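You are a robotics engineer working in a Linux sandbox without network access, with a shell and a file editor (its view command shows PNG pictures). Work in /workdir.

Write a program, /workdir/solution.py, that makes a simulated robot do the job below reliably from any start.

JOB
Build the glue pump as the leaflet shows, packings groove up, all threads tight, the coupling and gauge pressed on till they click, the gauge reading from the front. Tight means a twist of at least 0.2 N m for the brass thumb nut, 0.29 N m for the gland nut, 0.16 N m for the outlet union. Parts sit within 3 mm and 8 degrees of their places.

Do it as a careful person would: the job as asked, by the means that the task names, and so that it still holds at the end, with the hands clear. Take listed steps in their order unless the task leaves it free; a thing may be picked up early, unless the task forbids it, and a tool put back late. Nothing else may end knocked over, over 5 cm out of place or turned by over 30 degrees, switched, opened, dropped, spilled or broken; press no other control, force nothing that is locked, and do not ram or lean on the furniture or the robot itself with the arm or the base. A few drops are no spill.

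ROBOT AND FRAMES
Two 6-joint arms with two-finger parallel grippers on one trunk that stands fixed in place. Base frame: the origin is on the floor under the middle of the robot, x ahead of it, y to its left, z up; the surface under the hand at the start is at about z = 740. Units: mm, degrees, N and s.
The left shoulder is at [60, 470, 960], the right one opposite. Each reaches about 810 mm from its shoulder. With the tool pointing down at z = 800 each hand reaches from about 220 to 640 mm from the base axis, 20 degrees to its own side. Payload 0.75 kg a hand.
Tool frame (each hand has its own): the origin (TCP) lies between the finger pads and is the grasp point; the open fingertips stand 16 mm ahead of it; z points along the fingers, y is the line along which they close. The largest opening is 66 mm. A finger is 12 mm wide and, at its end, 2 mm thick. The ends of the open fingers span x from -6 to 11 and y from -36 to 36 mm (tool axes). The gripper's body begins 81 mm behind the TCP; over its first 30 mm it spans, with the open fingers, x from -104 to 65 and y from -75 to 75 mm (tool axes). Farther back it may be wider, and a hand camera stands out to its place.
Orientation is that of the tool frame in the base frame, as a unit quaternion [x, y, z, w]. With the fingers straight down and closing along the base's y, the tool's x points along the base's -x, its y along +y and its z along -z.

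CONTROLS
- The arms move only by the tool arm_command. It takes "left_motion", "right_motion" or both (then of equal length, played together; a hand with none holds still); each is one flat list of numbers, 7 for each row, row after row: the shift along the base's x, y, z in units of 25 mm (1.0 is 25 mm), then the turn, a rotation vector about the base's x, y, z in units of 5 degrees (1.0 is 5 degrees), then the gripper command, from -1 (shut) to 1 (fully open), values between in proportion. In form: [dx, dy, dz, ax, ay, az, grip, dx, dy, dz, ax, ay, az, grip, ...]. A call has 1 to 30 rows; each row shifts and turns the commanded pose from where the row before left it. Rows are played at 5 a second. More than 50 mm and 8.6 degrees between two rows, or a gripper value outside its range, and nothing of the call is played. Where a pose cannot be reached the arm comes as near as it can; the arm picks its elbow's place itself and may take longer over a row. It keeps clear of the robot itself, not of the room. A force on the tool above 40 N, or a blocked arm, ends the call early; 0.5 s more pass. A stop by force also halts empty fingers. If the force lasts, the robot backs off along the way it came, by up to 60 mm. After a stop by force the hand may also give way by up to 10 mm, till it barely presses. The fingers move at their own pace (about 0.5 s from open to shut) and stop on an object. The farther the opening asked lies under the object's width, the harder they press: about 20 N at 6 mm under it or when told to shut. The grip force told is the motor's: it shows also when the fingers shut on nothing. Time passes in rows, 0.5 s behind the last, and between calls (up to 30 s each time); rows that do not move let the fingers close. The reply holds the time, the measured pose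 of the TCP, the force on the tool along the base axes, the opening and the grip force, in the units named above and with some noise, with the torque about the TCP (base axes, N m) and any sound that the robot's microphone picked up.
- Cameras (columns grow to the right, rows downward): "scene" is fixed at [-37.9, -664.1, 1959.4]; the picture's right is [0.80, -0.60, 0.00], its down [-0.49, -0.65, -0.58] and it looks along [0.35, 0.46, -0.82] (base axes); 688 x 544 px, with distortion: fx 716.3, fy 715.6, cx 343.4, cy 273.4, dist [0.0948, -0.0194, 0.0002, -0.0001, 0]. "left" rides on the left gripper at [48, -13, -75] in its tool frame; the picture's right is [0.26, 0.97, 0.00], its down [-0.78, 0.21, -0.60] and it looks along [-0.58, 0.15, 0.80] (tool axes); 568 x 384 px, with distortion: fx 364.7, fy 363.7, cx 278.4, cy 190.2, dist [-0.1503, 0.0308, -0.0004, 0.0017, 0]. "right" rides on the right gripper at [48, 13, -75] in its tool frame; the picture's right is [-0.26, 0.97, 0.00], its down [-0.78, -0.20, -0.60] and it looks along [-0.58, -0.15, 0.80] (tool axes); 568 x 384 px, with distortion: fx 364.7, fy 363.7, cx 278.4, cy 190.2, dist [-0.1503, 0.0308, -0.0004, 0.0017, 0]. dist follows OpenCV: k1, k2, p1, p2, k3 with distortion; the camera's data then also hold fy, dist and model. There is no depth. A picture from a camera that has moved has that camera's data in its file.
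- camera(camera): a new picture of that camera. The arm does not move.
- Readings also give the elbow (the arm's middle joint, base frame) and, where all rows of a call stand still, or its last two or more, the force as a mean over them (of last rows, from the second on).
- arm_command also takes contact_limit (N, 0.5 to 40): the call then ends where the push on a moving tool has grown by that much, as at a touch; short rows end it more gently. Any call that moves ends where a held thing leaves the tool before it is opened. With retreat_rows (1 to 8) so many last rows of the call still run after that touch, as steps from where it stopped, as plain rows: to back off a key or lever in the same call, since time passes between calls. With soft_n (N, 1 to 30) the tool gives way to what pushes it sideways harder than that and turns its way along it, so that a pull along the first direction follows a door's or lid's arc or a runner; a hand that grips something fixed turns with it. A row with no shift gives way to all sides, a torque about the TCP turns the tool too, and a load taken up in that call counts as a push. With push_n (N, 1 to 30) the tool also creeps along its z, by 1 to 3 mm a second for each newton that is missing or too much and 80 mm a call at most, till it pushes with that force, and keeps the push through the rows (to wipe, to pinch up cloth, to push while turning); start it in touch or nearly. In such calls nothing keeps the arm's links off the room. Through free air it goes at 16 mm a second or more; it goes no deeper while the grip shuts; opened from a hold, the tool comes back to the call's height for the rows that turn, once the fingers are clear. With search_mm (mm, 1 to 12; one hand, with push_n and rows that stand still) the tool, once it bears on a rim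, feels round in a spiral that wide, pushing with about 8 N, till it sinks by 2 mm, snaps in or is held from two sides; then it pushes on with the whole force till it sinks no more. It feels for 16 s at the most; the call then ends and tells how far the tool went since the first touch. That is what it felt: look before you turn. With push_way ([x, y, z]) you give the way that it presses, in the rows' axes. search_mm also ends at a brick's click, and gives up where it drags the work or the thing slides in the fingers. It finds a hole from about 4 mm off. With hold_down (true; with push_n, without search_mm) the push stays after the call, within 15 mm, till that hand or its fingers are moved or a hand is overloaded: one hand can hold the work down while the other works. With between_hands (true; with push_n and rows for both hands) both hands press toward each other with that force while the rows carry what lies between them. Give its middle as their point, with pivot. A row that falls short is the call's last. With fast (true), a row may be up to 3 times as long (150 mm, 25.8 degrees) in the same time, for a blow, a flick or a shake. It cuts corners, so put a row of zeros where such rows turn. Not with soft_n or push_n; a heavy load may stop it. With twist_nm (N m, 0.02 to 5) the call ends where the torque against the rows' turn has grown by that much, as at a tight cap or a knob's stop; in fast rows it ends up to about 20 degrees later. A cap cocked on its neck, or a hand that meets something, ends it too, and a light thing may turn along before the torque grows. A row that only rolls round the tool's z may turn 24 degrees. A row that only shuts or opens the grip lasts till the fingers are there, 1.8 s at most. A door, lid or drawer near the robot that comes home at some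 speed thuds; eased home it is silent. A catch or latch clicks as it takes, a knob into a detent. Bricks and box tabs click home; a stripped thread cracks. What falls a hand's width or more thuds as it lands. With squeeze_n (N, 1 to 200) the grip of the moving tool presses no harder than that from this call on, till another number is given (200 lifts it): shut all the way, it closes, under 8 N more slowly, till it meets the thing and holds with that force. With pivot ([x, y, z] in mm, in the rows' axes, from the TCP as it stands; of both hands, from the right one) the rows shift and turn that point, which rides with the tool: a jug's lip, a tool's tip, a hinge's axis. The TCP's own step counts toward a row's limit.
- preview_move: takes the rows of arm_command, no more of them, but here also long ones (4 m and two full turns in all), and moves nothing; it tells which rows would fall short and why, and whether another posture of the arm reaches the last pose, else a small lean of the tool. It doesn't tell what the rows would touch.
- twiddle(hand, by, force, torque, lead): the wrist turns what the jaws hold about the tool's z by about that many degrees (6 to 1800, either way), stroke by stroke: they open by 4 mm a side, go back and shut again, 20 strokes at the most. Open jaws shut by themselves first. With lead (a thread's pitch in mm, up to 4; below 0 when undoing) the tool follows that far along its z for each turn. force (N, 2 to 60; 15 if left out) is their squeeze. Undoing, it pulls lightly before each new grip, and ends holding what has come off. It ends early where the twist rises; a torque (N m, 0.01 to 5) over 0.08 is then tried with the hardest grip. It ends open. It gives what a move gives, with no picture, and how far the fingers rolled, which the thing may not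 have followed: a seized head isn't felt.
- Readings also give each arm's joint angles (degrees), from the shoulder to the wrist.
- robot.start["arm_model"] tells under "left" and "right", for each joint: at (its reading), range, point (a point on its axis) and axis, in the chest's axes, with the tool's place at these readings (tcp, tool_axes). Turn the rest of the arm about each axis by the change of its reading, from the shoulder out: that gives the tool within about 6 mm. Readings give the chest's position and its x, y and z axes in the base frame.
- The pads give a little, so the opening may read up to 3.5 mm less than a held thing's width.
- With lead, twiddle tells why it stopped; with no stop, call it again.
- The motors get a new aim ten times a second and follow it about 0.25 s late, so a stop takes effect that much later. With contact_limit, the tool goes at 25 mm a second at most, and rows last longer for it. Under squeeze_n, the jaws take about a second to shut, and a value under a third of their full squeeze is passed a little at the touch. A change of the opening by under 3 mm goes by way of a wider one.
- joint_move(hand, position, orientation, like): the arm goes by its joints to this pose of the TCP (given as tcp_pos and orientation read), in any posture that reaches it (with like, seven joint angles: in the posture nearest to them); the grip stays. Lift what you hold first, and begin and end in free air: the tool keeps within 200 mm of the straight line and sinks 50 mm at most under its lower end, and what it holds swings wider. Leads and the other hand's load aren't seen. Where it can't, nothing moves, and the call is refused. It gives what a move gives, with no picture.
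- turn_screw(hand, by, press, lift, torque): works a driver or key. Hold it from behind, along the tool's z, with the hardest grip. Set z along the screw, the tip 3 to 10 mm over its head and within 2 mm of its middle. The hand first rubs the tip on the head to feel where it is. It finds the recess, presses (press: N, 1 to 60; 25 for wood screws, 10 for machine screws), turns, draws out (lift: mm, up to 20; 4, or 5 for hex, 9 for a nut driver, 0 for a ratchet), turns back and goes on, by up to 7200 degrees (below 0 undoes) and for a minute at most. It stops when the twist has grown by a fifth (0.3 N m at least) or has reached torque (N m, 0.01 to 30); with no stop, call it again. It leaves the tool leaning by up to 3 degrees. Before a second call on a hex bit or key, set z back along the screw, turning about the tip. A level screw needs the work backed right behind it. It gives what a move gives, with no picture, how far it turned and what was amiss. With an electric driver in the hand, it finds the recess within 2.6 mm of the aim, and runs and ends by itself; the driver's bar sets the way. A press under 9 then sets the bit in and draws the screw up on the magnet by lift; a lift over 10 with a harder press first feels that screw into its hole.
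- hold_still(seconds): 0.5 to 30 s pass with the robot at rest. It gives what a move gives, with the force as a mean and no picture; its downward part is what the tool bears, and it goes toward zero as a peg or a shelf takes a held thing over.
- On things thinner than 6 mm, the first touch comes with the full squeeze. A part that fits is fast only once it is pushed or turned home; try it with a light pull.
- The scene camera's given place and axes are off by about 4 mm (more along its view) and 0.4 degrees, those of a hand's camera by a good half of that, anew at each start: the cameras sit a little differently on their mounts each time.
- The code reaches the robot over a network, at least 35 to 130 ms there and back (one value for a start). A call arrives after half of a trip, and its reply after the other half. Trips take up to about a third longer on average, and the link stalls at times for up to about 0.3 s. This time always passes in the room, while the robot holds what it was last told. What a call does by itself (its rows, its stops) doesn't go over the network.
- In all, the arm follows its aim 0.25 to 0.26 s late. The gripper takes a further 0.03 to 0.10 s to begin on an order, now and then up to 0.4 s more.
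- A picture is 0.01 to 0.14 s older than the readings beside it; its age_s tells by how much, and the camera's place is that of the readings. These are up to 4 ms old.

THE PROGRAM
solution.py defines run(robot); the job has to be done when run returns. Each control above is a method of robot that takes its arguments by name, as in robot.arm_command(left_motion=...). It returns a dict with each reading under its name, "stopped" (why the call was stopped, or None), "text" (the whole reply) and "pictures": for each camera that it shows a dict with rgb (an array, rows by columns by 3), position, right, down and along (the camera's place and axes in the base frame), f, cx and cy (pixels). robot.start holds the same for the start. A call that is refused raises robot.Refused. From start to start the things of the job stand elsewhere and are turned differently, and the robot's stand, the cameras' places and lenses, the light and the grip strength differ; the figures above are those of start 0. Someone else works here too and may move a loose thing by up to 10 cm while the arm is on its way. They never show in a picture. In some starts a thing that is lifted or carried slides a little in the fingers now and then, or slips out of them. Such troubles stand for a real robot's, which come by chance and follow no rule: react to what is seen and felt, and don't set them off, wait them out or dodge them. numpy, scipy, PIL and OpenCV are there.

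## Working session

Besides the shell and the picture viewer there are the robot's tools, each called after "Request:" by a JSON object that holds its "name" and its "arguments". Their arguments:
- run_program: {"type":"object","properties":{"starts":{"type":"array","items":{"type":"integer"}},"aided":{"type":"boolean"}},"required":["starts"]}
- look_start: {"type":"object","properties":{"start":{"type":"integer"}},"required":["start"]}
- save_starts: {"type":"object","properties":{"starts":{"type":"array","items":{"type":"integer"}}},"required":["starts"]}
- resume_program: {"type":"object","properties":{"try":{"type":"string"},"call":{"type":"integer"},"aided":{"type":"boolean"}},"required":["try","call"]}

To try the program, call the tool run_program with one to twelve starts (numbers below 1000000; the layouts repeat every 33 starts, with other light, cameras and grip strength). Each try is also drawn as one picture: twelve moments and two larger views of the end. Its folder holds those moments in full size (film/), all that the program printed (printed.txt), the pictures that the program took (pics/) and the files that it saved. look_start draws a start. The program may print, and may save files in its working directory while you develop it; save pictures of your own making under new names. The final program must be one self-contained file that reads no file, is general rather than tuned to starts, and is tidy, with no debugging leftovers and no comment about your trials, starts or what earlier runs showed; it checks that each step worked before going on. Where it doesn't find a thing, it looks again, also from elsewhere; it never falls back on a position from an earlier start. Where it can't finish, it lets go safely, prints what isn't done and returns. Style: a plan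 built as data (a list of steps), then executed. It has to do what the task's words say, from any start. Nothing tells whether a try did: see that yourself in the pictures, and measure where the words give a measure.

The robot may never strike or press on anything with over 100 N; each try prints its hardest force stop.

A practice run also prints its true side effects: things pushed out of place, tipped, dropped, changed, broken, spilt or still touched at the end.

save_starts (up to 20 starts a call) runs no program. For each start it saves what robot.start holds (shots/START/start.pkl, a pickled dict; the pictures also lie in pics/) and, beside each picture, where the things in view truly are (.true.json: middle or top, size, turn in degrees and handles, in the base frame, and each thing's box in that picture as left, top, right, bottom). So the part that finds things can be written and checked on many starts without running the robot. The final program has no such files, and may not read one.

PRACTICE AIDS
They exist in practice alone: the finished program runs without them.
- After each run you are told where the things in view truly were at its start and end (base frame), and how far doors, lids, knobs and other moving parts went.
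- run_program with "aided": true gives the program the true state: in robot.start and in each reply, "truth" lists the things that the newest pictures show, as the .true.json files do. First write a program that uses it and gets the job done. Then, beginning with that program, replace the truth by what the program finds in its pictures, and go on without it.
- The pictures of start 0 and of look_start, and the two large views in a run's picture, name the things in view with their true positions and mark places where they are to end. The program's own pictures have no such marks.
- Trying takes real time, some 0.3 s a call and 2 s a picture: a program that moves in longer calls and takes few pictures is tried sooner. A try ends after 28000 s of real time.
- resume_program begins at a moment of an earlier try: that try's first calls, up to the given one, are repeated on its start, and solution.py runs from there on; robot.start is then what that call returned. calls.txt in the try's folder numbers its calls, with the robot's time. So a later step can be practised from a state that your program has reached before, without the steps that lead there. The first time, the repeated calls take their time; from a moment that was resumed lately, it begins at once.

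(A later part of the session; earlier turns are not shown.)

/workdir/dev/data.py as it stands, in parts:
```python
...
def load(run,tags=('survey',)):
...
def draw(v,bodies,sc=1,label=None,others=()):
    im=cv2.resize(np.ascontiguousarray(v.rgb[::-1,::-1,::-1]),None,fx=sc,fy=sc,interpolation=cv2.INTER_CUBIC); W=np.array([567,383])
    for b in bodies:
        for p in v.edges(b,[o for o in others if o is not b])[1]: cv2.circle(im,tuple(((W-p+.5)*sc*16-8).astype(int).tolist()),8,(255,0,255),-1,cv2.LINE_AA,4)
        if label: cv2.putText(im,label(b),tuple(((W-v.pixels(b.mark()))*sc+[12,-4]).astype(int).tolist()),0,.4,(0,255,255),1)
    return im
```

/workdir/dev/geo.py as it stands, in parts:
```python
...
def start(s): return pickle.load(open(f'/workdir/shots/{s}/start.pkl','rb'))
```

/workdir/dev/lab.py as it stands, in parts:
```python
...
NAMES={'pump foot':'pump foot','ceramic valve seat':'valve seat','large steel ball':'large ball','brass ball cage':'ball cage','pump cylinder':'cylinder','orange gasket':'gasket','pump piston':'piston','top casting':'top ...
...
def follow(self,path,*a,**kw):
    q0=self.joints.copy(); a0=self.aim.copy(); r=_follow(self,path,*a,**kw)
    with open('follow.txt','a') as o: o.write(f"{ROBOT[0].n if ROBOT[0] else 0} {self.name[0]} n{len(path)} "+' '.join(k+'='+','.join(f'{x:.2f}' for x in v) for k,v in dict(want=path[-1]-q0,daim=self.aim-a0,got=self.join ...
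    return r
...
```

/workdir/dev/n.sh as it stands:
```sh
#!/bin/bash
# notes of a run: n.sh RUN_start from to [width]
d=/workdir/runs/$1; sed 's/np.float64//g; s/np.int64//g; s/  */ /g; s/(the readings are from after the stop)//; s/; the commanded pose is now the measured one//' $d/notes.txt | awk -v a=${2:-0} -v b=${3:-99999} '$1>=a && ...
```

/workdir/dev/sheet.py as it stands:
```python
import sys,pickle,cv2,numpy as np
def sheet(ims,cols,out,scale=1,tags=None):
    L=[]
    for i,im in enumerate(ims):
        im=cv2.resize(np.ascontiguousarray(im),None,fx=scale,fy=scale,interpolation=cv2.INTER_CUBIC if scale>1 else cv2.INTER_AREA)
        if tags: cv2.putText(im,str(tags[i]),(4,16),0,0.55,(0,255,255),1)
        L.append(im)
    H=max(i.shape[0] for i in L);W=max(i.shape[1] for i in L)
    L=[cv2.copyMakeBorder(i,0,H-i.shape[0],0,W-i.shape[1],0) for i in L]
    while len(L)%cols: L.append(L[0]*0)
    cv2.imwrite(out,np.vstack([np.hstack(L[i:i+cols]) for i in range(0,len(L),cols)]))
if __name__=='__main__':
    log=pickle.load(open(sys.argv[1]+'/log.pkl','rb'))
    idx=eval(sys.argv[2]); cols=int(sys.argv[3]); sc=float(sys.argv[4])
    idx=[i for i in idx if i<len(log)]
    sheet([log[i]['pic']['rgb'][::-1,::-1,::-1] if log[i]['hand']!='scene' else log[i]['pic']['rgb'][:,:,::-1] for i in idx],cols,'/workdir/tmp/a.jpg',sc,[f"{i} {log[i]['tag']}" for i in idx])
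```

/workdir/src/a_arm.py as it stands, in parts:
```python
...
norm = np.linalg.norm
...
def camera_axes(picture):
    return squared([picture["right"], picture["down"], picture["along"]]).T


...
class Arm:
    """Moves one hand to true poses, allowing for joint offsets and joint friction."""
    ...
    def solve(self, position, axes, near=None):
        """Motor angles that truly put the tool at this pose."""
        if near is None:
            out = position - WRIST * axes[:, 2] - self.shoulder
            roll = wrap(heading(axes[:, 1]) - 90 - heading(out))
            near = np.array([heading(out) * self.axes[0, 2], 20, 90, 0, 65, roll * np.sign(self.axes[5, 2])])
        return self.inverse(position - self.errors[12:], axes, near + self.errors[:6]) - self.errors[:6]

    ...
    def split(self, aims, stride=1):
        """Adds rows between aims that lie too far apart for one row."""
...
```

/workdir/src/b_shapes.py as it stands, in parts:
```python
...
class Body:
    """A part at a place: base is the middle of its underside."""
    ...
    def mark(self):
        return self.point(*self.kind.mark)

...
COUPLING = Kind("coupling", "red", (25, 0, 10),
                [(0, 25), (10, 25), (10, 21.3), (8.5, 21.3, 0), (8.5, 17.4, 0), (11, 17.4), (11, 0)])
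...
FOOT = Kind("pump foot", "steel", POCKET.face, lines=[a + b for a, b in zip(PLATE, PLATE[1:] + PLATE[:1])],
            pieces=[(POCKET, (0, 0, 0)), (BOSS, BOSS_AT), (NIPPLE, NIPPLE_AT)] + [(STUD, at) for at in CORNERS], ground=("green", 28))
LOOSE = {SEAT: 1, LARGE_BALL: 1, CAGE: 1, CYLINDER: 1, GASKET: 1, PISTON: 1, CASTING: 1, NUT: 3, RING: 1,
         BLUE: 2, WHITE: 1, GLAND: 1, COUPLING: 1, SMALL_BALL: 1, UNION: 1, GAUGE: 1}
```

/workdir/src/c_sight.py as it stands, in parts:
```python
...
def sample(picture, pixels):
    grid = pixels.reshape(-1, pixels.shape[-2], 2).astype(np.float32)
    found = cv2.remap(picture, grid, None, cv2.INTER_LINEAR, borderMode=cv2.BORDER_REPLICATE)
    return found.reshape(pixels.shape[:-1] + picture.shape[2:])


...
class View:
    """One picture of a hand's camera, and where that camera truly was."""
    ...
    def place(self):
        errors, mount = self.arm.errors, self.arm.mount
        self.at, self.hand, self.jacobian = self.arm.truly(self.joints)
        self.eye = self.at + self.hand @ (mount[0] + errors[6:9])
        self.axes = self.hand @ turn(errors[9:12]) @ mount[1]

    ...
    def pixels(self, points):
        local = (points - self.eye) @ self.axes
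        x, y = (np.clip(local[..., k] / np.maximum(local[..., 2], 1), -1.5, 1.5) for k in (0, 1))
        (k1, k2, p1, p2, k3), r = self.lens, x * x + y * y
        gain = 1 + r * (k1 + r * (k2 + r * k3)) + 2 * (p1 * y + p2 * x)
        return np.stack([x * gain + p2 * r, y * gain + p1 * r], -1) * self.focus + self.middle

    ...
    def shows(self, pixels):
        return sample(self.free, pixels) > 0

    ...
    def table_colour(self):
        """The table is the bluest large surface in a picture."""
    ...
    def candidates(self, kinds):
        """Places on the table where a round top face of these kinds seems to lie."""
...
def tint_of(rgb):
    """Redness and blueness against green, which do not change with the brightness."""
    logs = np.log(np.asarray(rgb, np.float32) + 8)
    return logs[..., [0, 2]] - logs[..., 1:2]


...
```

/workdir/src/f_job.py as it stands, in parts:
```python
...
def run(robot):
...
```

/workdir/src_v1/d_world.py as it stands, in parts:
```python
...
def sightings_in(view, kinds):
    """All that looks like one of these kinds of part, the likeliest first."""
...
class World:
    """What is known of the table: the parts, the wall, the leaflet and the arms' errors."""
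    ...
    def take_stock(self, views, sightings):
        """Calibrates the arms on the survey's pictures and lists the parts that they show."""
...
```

```bash
cd /workdir; python3 - <<'E'
import numpy as np,glob
np.set_printoptions(precision=2,suppress=True,linewidth=200)
rows=[]
for f in glob.glob('runs/029_start*/follow.txt'):
    notes={int(l.split()[0]):l.split()[1] for l in open(f.replace('follow','notes')) if l.split()[0].isdigit()}
    prev={}
    for l in open(f):
        w=l.split(); d={k.split('=')[0]:np.array(k.split('=')[1].split(','),float) for k in w[3:]}
        n=int(w[0]); d['n']=n; d['run']=f; d['tag']='grip' if notes.get(n+1)=='grip' or notes.get(n+2)=='grip' else ''; rows.append(d)
g=[d for d in rows if d['tag']=='grip' and abs(d['want']).max()<8]
e=np.array([d['got']-d['want'] for d in g]); w=np.array([d['want'] for d in g])
print(len(g),'rms',np.sqrt((e**2).mean(0)),'p95',np.percentile(abs(e),95,axis=0))
for j in range(5):
    for lo,hi in ((0,.04),(.04,.15),(.15,.5),(.5,9)):
        m=(abs(w[:,j])>=lo)&(abs(w[:,j])<hi)
        if m.sum(): print(j,lo,hi,m.sum(),'mean along',(e[m,j]*np.sign(w[m,j]+1e-9)).mean().round(2),'rms',np.sqrt((e[m,j]**2).mean()).round(2))
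for d in g:
    if abs((d['got']-d['want'])[[2,3,4]]).max()>0.7: print(d['run'][9:16],d['n'],d['want'],d['got']-d['want'],d['q'][1:3],d['sag'][2:5],d['fr'][2:5])
E
```

```text
283 rms [0.06 0.15 0.24 0.17 0.23 0.19] p95 [0.12 0.31 0.58 0.38 0.45 0.39]
0 0 0.04 275 mean along 0.0 rms 0.06
0 0.04 0.15 1 mean along -0.08 rms 0.08
0 0.15 0.5 4 mean along 0.01 rms 0.06
0 0.5 9 3 mean along -0.02 rms 0.13
1 0.04 0.15 21 mean along 0.07 rms 0.11
1 0.15 0.5 98 mean along -0.01 rms 0.12
1 0.5 9 164 mean along 0.01 rms 0.17
2 0 0.04 104 mean along 0.01 rms 0.13
2 0.04 0.15 93 mean along 0.14 rms 0.24
2 0.15 0.5 53 mean along 0.15 rms 0.32
2 0.5 9 33 mean along -0.03 rms 0.31
3 0 0.04 163 mean along -0.03 rms 0.12
3 0.04 0.15 61 mean along -0.0 rms 0.19
3 0.15 0.5 37 mean along 0.04 rms 0.24
3 0.5 9 22 mean along -0.02 rms 0.27
4 0.04 0.15 24 mean along 0.03 rms 0.16
4 0.15 0.5 97 mean along -0.04 rms 0.18
4 0.5 9 162 mean along 0.03 rms 0.26
start12 894 [-0.03  0.74 -1.49  0.    0.76 -0.03] [ 0.02 -0.25  0.74 -0.   -0.32  0.03] [46.22 77.35] [-1.38 -0.04  0.01] [0.83 0.09 0.39]
start3/ 934 [ 0.    1.6  -0.23 -0.31 -1.18  0.77] [ 0.06 -0.02 -0.73 -0.18  0.05  0.23] [ 38.6  102.15] [-0.67 -0.05  0.18] [0.5  0.11 0.22]
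start1/ 1059 [-0.    1.6  -0.04  0.26 -1.55 -0.31] [-0.09 -0.15  0.15  1.14 -0.73 -1.29] [45.72 81.06] [ 0.   -0.22 -0.33] [0.18 0.12 0.2 ]
start8/ 739 [ 0.    1.44 -0.34 -0.07 -1.1   0.08] [ 0.01  0.3  -0.75 -0.13  0.23 -0.08] [60.94 54.59] [-0.82  0.    0.16] [0.31 0.14 0.23]
start8/ 1167 [-0.    3.01  0.59  0.01 -3.6  -0.02] [-0.09  0.05  0.74  0.09 -0.4  -0.28] [44.57 77.7 ] [-0.87 -0.02 -0.05] [0.45 0.09 0.19]
start8/ 1282 [ 0.    1.94  0.26 -0.09 -2.19  0.13] [-0.01 -0.23  0.84 -0.11 -0.51  0.47] [46.38 74.83] [-0.59 -0.2  -0.04] [0.45 0.09 0.24]
```

```bash
cd /workdir; cat dev/data.py tmp/t5.py dev/mock.py; ls runs/029_start12/pics | head -8; cat runs/029_start12/pics/$(ls runs/029_start12/pics | grep json | sed -n 5p) | head -c 900
```

```text
import sys,pickle,glob,time; sys.path[:0]=['/workdir/dev','/workdir/src','/workdir/tmp']
from d_world import *
from sheet import sheet
np.set_printoptions(suppress=True,precision=2,linewidth=190)
NAMES={'pump foot':FOOT,'ceramic valve seat':SEAT,'large steel ball':LARGE_BALL,'brass ball cage':CAGE,'pump cylinder':CYLINDER,'orange gasket':GASKET,'pump piston':PISTON,'top casting':CASTING,'support ring':RING,'blue packing':BLUE,'white packing':WHITE,'small steel ball':SMALL_BALL,'brass thumb nut':NUT,'gland nut':GLAND,'red rod coupling':COUPLING,'outlet union':UNION,'pressure gauge':GAUGE}
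class R: pass
def load(run,tags=('survey',)):
    st,log,D=pickle.load(open(glob.glob(f'/workdir/runs/{run}/log.pkl')[0],'rb')); r=R(); r.start=st
    A={h:Arm(r,h) for h in('left','right')}; V=[]; T={}
    for n,t,kw,rep in log:
        for th in rep.get('truth',[]): T[(th['name'],round(th['centre'][0]),round(th['centre'][1]))]=th
        if 'left_tcp_pos' in rep:
            for a in A.values(): a.read(rep)
        if n=='camera' and kw['camera']!='scene' and (tags is None or t in tags):
            a=A[kw['camera']]; V.append(View(a,rep['pictures'][kw['camera']])); V[-1].tag=t
    return A,V,list(T.values())
def draw(v,bodies,sc=1,label=None,others=()):
    im=cv2.resize(np.ascontiguousarray(v.rgb[::-1,::-1,::-1]),None,fx=sc,fy=sc,interpolation=cv2.INTER_CUBIC); W=np.array([567,383])
    for b in bodies:
        for p in v.edges(b,[o for o in others if o is not b])[1]: cv2.circle(im,tuple(((W-p+.5)*sc*16-8).astype(int).tolist()),8,(255,0,255),-1,cv2.LINE_AA,4)
        if label: cv2.putText(im,label(b),tuple(((W-v.pixels(b.mark()))*sc+[12,-4]).astype(int).tolist()),0,.4,(0,255,255),1)
    return im
import sys; sys.path[:0]=['dev','tmp']
from data import *
for run in sys.argv[1:]:
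    t0=time.time(); A,V,T=load('014_start'+run,('survey','low')); W=World(list(A.values())); S=[s for v in V for s in sightings_in(v,[*LOOSE,FOOT])]; t1=time.time()
    W.take_stock(V,S); N=calibrate(W.arms,W.anchors,2); C=np.linalg.inv(N)
    d=[(p,min((p.base[:2]-t['centre'][:2] for t in T if NAMES.get(t['name']) is p.kind),key=norm,default=None)) for p in W.parts]; d=[(p,e) for p,e in d if e is not None and not p.kind.pieces]
    off=np.median([e for p,e in d],0); a=W.arms[0]; J=a.forward(a.solve(np.array([500,300,760.]),DOWN))[2]; j=np.r_[np.radians(J[2]),[0]*8,1]
    print(run,round(t1-t0),round(time.time()-t1),'parts',len(W.parts),'missing',[k.name for k in LOOSE if sum(p.kind is k for p in W.parts)<LOOSE[k]],'off',off,'bad',[(p.kind.name,(e-off).round()) for p,e in d if norm(e-off)>2.5],'anch',len(W.anchors),np.median([abs(s.miss) for s in W.anchors],0),'sdz',np.sqrt(j@C[:15,:15]@j).round(2),'wall',W.wall)
    im=np.dstack([W.bare*200,W.clutter*120,(W.from_leaflet<0)*200]).astype(np.uint8); im[:,int((W.wall+650)/5)]=255; im=cv2.resize(im,None,fx=2,fy=2,interpolation=0)
    for p in W.parts:
        for at,r,z in columns(p): cv2.circle(im,(int((at[1]+650)*.4),int((at[0]-150)*.4)),int(r*.4),(255,255,255))
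    cv2.imwrite(f'tmp/map{run}.png',im[::-1,::-1])
    for v in V: v.arm.robot=None
    pickle.dump(([a.errors for a in W.arms],[(p.kind.name,p.base,p.axes) for p in W.parts]),open(f'tmp/w_{run}.pkl','wb'))
    for a in W.arms:
        vs=[v for v in V if v.arm is a]; m=np.percentile([v.rgb[...,1] for v in vs],85,axis=0).astype(np.float32); v=vs[0]; out=[]
        for side in(-1,1):
            p=v.pixels(v.at+v.hand@[4.5,side*33,16]); c=cv2.getRectSubPix(m,(60,60),tuple(p.astype(float))); out.append(np.clip(c*1.3,0,255).astype(np.uint8))
        cv2.imwrite(f'tmp/tip{run}{a.name}.png',np.hstack(out))
"""offline dry run of the planner: no contacts, no vision"""
import sys,pickle,json,glob,time,os,builtins; sys.path[:0]=['/workdir/dev','/workdir/src']
import lab; from f_job import *
import f_job,c_sight,e_hands,a_arm
KIND={n:lab.KINDS[k] for n,k in lab.NAMES.items()}
def things(s):
    T={}
    for f in glob.glob(f'/workdir/shots/{s}/pics/*.true.json'):
        d=json.load(open(f))
        for t in (d if isinstance(d,list) else d['things']): T[t['name'],round(t['centre'][0]/4),round(t['centre'][1]/4)]=t
    return list(T.values())
class Mock:
    class Refused(Exception): pass
    def __init__(s,n):
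        s.start=pickle.load(open(f'/workdir/shots/{n}/start.pkl','rb')); s.start.setdefault('text',''); s.k={h:Arm(s,h) for h in('left','right')}
        s.q={h:a.joints.copy() for h,a in s.k.items()}; s.c={h:a.forward(a.joints)[:2] for h,a in s.k.items()}; s.a=dict(s.q); s.op={h:66. for h in s.k}; s.t=0; s.n=0; s.job=None; s.worst={}
    def reply(s,text=''):
        r=dict(stopped=None,text=text,clock=round(s.t))
        for h,a in s.k.items():
            p,R,_=a.forward(s.q[h]); r.update({h+'_tcp_pos':p,h+'_orientation':Rotation.from_matrix(R).as_quat(),h+'_joint angles':np.insert(s.q[h],2,0).tolist(),h+'_opening':s.op[h],h+'_contact_force':np.zeros(3),h+'_wrist_torque':np.zeros(3),h+'_finger_force':0})
        return r
    def move(s,h):
        a=s.k[h]; s.a[h]=a.inverse(*s.c[h],s.a[h]); sh=a.shares(s.q[h]); c=s.a[h]-sh[0]*a.SAG; s.q[h]=np.clip(s.q[h],c-sh[1]*a.FRICTION,c+sh[1]*a.FRICTION)
        s.bad('limit',-np.minimum(s.a[h]-a.limits[:,0],a.limits[:,1]-s.a[h]).min()); s.bad('body',into_body(a,s.q[h])-3)
        if s.job and s.job.world.parts:
            p,R,_=a.forward(s.q[h]); P=p+hand_points(s.op[h])@R.T; W=s.job.world; x,y,r,top=s.job.pillars(s.job.bodies()).T[:,:,None]
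            far=(np.hypot(x-p[0],y-p[1])>35)[:,0]
            s.bad('hit',-np.maximum(np.hypot(P[:,0]-x,P[:,1]-y)-r,P[:,2]-top)[far].min()+2)
            s.bad('wall',P[:,1].max()-W.wall+5); s.bad('leaflet',-(W.distances(W.from_leaflet,P)+np.minimum((P[:,2]-TABLE)/5,40))[P[:,2]<1010].min(initial=99)); s.bad('table',TABLE-P[:,2].min())
    def bad(s,k,v):
        if v>0: s.worst[k]=max(s.worst.get(k,0),round(v))
    def arm_command(s,left_motion=None,right_motion=None,fast=False,**kw):
        h='left' if left_motion else 'right'; rows=np.reshape(left_motion or right_motion,(-1,7)); s.n+=1; m=3 if fast else 1
        assert len(rows)<=30
        if (norm(rows[:,:3],axis=1)*25>50*m).any() or (norm(rows[:,3:6],axis=1)*5>8.6*m).any(): raise s.Refused('row too long')
        for r in rows:
            p,R=s.c[h]; s.c[h]=(p+r[:3]*25,turn(r[3:6]*5)@R); s.op[h]=(r[6]+1)*33 or s.width; s.move(h); s.t+=.2
        s.t+=.6
        return s.reply()
    def joint_move(s,hand,position,orientation,like):
        s.c[hand]=np.array(position),Rotation.from_quat(orientation).as_matrix(); s.move(hand); s.t+=1; return s.reply()
    def hold_still(s,seconds): return s.reply()
    def camera(s,camera):
        a=s.k[camera]; p,R,_=a.forward(s.q[camera]); C=R@a.mount[1]; s.pics+=1
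        return dict(pictures={camera:dict(s.start['pictures'][camera],position=p+R@a.mount[0],right=C[:,0],down=C[:,1],along=C[:,2])})
    pics=0; width=20
def fit(self,guess,others=(),*a,near=None,**kw):
    b=Body(guess.kind,guess.base,guess.axes); b.support=.6; b.shown=self.edges(b,others,8,near)[3]; return b
View.fit=fit; World.find_heading=staticmethod(lambda *a:None)
View.needle=lambda self,g:np.arange(360)==int(NEEDLE+heading(g.axes[:,0]))%360
Grip.holds=lambda s,o:True
def survey(job):
    M=job.robot; W=job.world; T=things(M.layout); rng=np.random.default_rng(M.layout)
    for a in job.arms: a.regain_aim(); a.go(a.swing(*job.listed_pose(a,*PARK))); job.look(a)
    for t in T:
        k=KIND.get(t['name'])
        if k:
            ax=spin(t['yaw']); b=np.r_[t['centre'][:2],TABLE]-(ax@[0,11,0] if k is FOOT else 0)
            if sum(p.kind is k for p in W.parts)<LOOSE.get(k,1) and all(norm(p.base-b)>10 for p in W.parts): W.parts.append(Body(k,b,ax))
    for k,c in LOOSE.items():
        while sum(p.kind is k for p in W.parts)<c:
            b=np.r_[rng.uniform(230,540),rng.uniform(-400,550),TABLE]
            if all(norm(p.base-b)>p.kind.radius+k.radius+35 for p in W.parts): W.parts.append(Body(k,b,spin(rng.uniform(0,360))))
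    W.wall=max(max(p.base[1] for p in W.parts)+70,600); F=job.pump.base; leaf=(W.GRID[...,0]>max(F[0]+170,575))&(abs(W.GRID[...,1]-F[1])<150)
    for p in W.parts: leaf&=norm(W.GRID-p.base,axis=2)>70
    W.from_leaflet=(ndimage.distance_transform_edt(~leaf)-ndimage.distance_transform_edt(leaf))*5; W.from_clutter=W.from_leaflet*0+99
Job.survey=survey
def dry(n,verbose):
    M=Mock(n); M.layout=n; job=M.job=Job(M); out=[]; st={'turned':0}
    def note(tag,view=None,*b,**kw):
        if tag=='plan': out.append(f"{kw['arm'][0]}{kw['lean']}:{kw['cost'][0]:.0f}{'R' if kw['relay'] is not None else ''}")
        if tag=='strokes': out.append(f"S{kw['arm'][0]}{kw['lean']}/{kw['first']-kw['last']}:{kw['cost']:.0f}"); st['turned']=0
        if tag=='stroke': st['turned']=kw['turned']
        if tag=='TROUBLE': out.append('!'+str(kw['why']))
        if tag in('aim','pick') and b[0].shown<(.15 if tag=='aim' else .6): out.append(f'{tag}{b[0].shown:.2f}')
    builtins.note=note; Arm.twist=lambda s:.5*(job.turned>1400); Arm.push=lambda s,*a:s.heard.append('heard: snap')
    job.survey(); t0=time.time(); line=[]
    for step in PLAN:
        M.worst={}; out.clear(); M.width=GRIPS[step.kind].width
        try: job.carry_out(step)
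        except Trouble as t: out.append('FAIL'); job.load=None; job.pump.kind=job.pump_with(step).kind
        line.append(step.kind.name.split()[-1][:4]+' '+' '.join(out)+(str(M.worst).replace("'",'').replace(' ','') if M.worst else ''))
    print(n,f't={M.t:.0f} calls={M.n} pics={M.pics} cpu={time.time()-t0:.0f} |',' | '.join(line),flush=True)
if __name__=='__main__':
    builtins.print_=print; f_job.print=lambda *a:None
    for n in sys.argv[1:]: dry(int(n),0)
000_left.json
000_left.png
000_right.json
000_right.png
000_scene.json
000_scene.png
006_left.json
006_left.png
{"position": [419.0, 228.0, 1096.8], "right": [0.991, -0.1009, 0.0887], "down": [-0.1233, -0.9453, 0.3022], "along": [0.0533, -0.3104, -0.9492], "f": 364.7, "cx": 278.4, "cy": 190.2, "fy": 363.7, "dist": [-0.1503, 0.0308, -0.0004, 0.0017, 0], "model": "radial", "age_s": 0.042}
```

```bash
cd /workdir; cat > dev/pic.py <<'E'
import sys,pickle,glob,json,time,re; sys.path[:0]=['/workdir/dev','/workdir/src']
import lab
from f_job import *
from sheet import sheet
from data import draw,NAMES
class R: pass
def pictures(run):
    out=[]
    for f in sorted(glob.glob(f'/workdir/runs/{run}/pics/*.json'),key=lambda f:int(f.split('/')[-1].split('_')[0])):
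        if 'true' in f: continue
        n,h=f.split('/')[-1][:-5].split('_'); p=json.load(open(f)); p['file']=f[:-4]+'png'; out.append((int(n),h,p))
    return out
def survey_views(run,count=20):
    P=pictures(run); st=pickle.load(open(f"/workdir/shots/{int(run.split('start')[1])%33}/start.pkl",'rb')); r=R(); r.start=st
    A={h:Arm(r,h) for h in('left','right')}; V=[]
    for n,h,p in [x for x in P if x[0]>0 and x[1]!='scene'][:count]:
        p['rgb']=cv2.imread(p['file'])[...,::-1].copy(); a=A[h]; hand=camera_axes(p)@a.mount[1].T
        a.joints=a.solve(p['position']-hand@a.mount[0],hand); V.append(View(a,p))
    return A,V
E
cat > tmp/t8.py <<'E'
import sys; sys.path[:0]=['dev']
from pic import *
A,V=survey_views('029_start12'); b=Body(COUPLING,[241,-197,740]); ims=[]
for i,v in enumerate(V):
    if v.shows(v.pixels(b.mark()[None]))[0]:
        S=[(s.kind.name,round(s.merit,2),s.place().round()) for s in sightings_in(v,[*LOOSE,FOOT]) if norm(s.place()-b.base)<40]
        print(i,v.pixels(b.mark()),S,[(round(sc,2),g.base.round()) for sc,g in v.candidates([COUPLING])]); ims.append(draw(v,[b]))
sheet(ims,2,'tmp/a.jpg',1)
E
OMP_NUM_THREADS=1 python3 tmp/t8.py
```

```text
2 [ 85.67 365.82] [] []
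12 [338.12  73.08] [] []
13 [196.05  46.78] [('coupling', np.float64(0.13), array([ 245.00, -188.00,  740.00]))] [(np.float64(0.24), array([ 244.00, -190.00,  740.00]))]
14 [517.88  74.68] [] []
```

View /workdir/tmp/a.jpg

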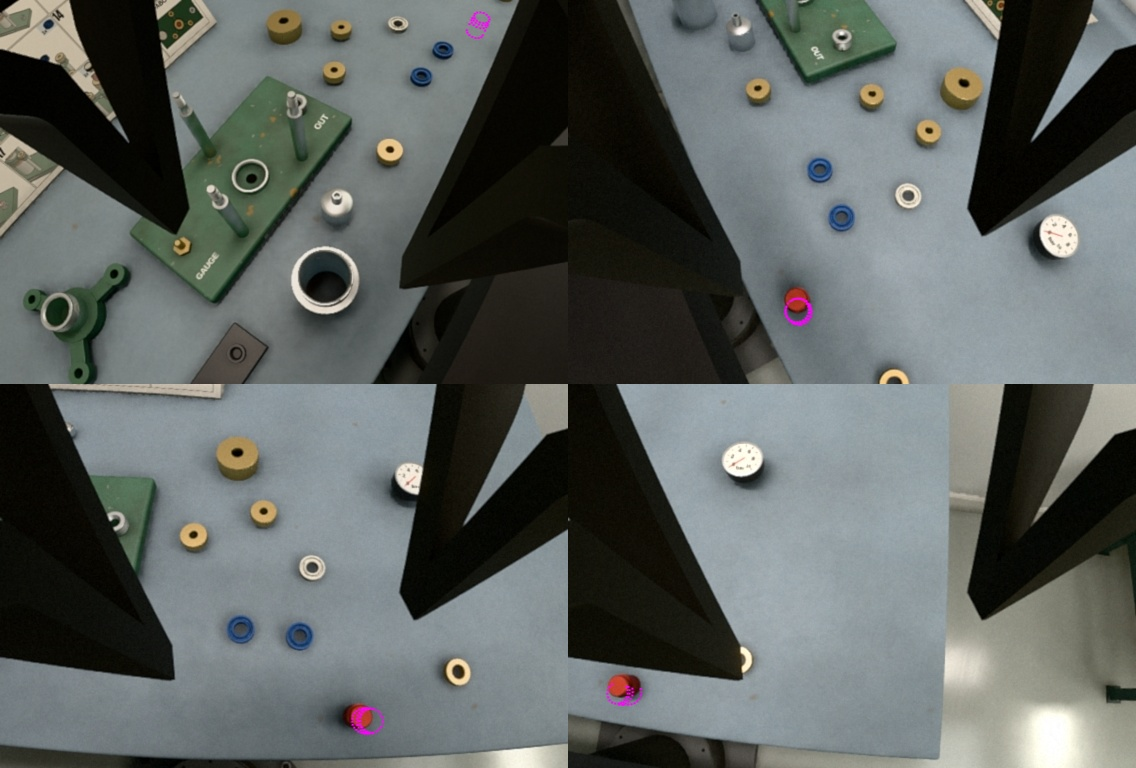

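```bash
cd /workdir; cat > tmp/t8.py <<'E'
import sys; sys.path[:0]=['dev']
from pic import *
np.set_printoptions(precision=2)
for s in (1,2,3,6,8,12,13,20):
    A,V=survey_views(f'029_start{s}'); W=World(list(A.values())); S=[x for v in V for x in sightings_in(v,[*LOOSE,FOOT])]; W.take_stock(V,S)
    for v in V: v.arm.robot=None
    with open(f'tmp/sv{s}.pkl','wb') as f: lab.P(f).dump(W)
    if s==12: W.parts.append(Body(COUPLING,[243,-193,740]))
    print(s,'missing',[k.name for k in LOOSE if sum(p.kind is k for p in W.parts)<LOOSE[k]],'merits',' '.join(f"{p.kind.name.split()[-1][:4]}:{sum(x.merit for x in S if x.kind is p.kind and norm(x.place()-p.base)<12):.1f}" for p in W.parts),flush=True)
    for p in W.parts:
        if p.kind is COUPLING:
            print('   ',[(tint_of(sample(v.picture,v.pixels(p.mark()[None]))[0])-tint_of(v.table_colour())).round(2).tolist() for v in V if v.shows(v.pixels(p.mark()[None]))[0]].__repr__().replace('000000','')[:0], *[tint_of(sample(v.picture,v.pixels(p.mark()[None]))[0])-tint_of(v.table_colour()) for v in V if v.shows(v.pixels(p.mark()[None]))[0]])
E
OMP_NUM_THREADS=1 python3 tmp/t8.py
```

```text
1 missing [] merits foot:3.4 gask:3.7 nut:3.7 nut:2.0 nut:2.6 ring:2.6 nut:2.4 cage:1.4 cyli:1.7 coup:1.2 cast:1.6 seat:1.9 gaug:1.5 pack:2.4 unio:1.7 pack:2.1 pack:2.2 pist:1.3 ball:0.7 ball:0.8
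     [ 1.24 -0.20] [ 0.79 -0.16] [ 0.77 -0.16]
2 missing [] merits foot:2.4 gask:2.0 nut:2.2 seat:1.6 ring:2.9 nut:1.5 pack:2.7 nut:2.0 cast:1.0 cage:1.5 cyli:1.3 coup:1.9 unio:2.6 gaug:1.6 nut:2.4 pack:2.1 ball:1.1 pist:1.1 pack:1.4 ball:1.7
     [ 0.90 -0.23] [ 1.10 -0.29] [ 1.00 -0.25] [ 1.04 -0.24]
3 missing [] merits nut:2.9 nut:2.3 foot:3.7 nut:3.7 gask:1.5 ring:3.9 seat:2.4 pack:1.5 nut:2.2 cast:1.2 cyli:1.6 cage:1.1 gaug:1.5 pist:1.6 coup:0.9 pack:1.0 ball:1.3 pack:0.6 unio:1.2 ball:0.6
     [ 0.97 -0.25] [ 0.95 -0.21] [ 1.06 -0.29]
6 missing [] merits nut:3.6 nut:2.9 foot:3.1 pack:1.4 gask:2.4 ring:3.4 nut:2.3 nut:2.3 seat:2.2 pack:1.4 pack:1.6 coup:1.0 unio:2.9 cast:1.2 gaug:1.5 cage:1.2 cyli:0.8 pist:1.3 ball:1.7 ball:0.8
     [ 0.99 -0.25] [ 0.88 -0.18] [ 1.08 -0.28]
8 missing [] merits foot:2.4 nut:3.9 gask:1.8 nut:3.0 pack:2.1 nut:2.9 nut:2.3 ring:3.2 seat:1.8 cage:1.8 pack:4.3 coup:1.1 cast:1.3 cyli:1.9 pack:1.4 pist:1.5 gaug:1.4 ball:1.5 unio:1.4 ball:0.5
     [ 0.89 -0.17] [ 0.93 -0.22]
12 missing [] merits nut:4.3 nut:4.8 foot:2.2 nut:3.0 ring:1.2 gask:1.7 pack:2.2 nut:2.6 cast:1.0 seat:1.9 cyli:1.1 cage:1.9 pack:2.7 gaug:1.5 pack:1.8 unio:0.9 pist:1.6 ball:0.4 ball:0.3 coup:0.1
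     [ 1.12 -0.47] [ 1.10 -0.39]
13 missing [] merits nut:3.6 foot:3.1 nut:2.2 seat:2.6 nut:3.6 gask:1.6 pack:1.9 nut:2.7 unio:1.5 ring:2.6 cage:1.3 pack:1.0 pack:2.2 cast:1.0 pist:0.9 coup:0.9 ball:1.2 ball:1.2 gaug:0.7 cyli:0.6
     [ 0.99 -0.25] [ 1.05 -0.20]
20 missing [] merits nut:2.8 nut:3.1 foot:3.9 nut:2.9 pack:1.8 gask:2.6 nut:4.4 ring:3.2 seat:1.9 pist:1.6 pack:1.8 pack:1.5 cast:1.2 unio:1.3 cage:1.4 coup:0.9 ball:1.7 gaug:1.5 cyli:1.1 ball:0.8
     [ 1.14 -0.35] [ 0.97 -0.25] [ 0.93 -0.19]
```

```bash
cd /workdir; python3 - <<'E'
import cv2,numpy as np,sys
sys.path[:0]=['dev']
from sheet import sheet
fs=['029_start8/ov/107','029_start1/ov/109','029_start20/ov/116','029_start8/ov/108']
sheet([cv2.imread(f'runs/{f}.jpg') for f in fs],2,'tmp/a.jpg',0.95)
E
bash dev/n.sh 029_start8 1290 1313 210 | cut -c1-200
```

```text
1293 plan kind=gauge arm=left lean=-12 cost=((57.92962838029891), (312), (312)) relay=None least=32.93
1299 pick [gauge [308.9 49.6 740.0] s0.38 v1.00] moved=[-1.1 -0.4 -0.0] yaw=-84.00 #106
1303 trim tries=3 miss=[ 0.5 -0.1]
1306 grip opening=42.90 force=21.40 miss=[-1.1 0.3 0.4]
1312 held [gauge [545.5 137.6 808.7] s0.44 v0.83] moved=[-1.1 0.6 0.7] tilt=[ 0.6 -3.1 -1.7] #107
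1312 aim [pump [459.0 188.9 740.0] s0.36 v0.32] [gauge [545.5 137.6 808.7] s0.00 v0.00] moved=[-5.0 0.3 0.0] yaw=0.01 #108
```

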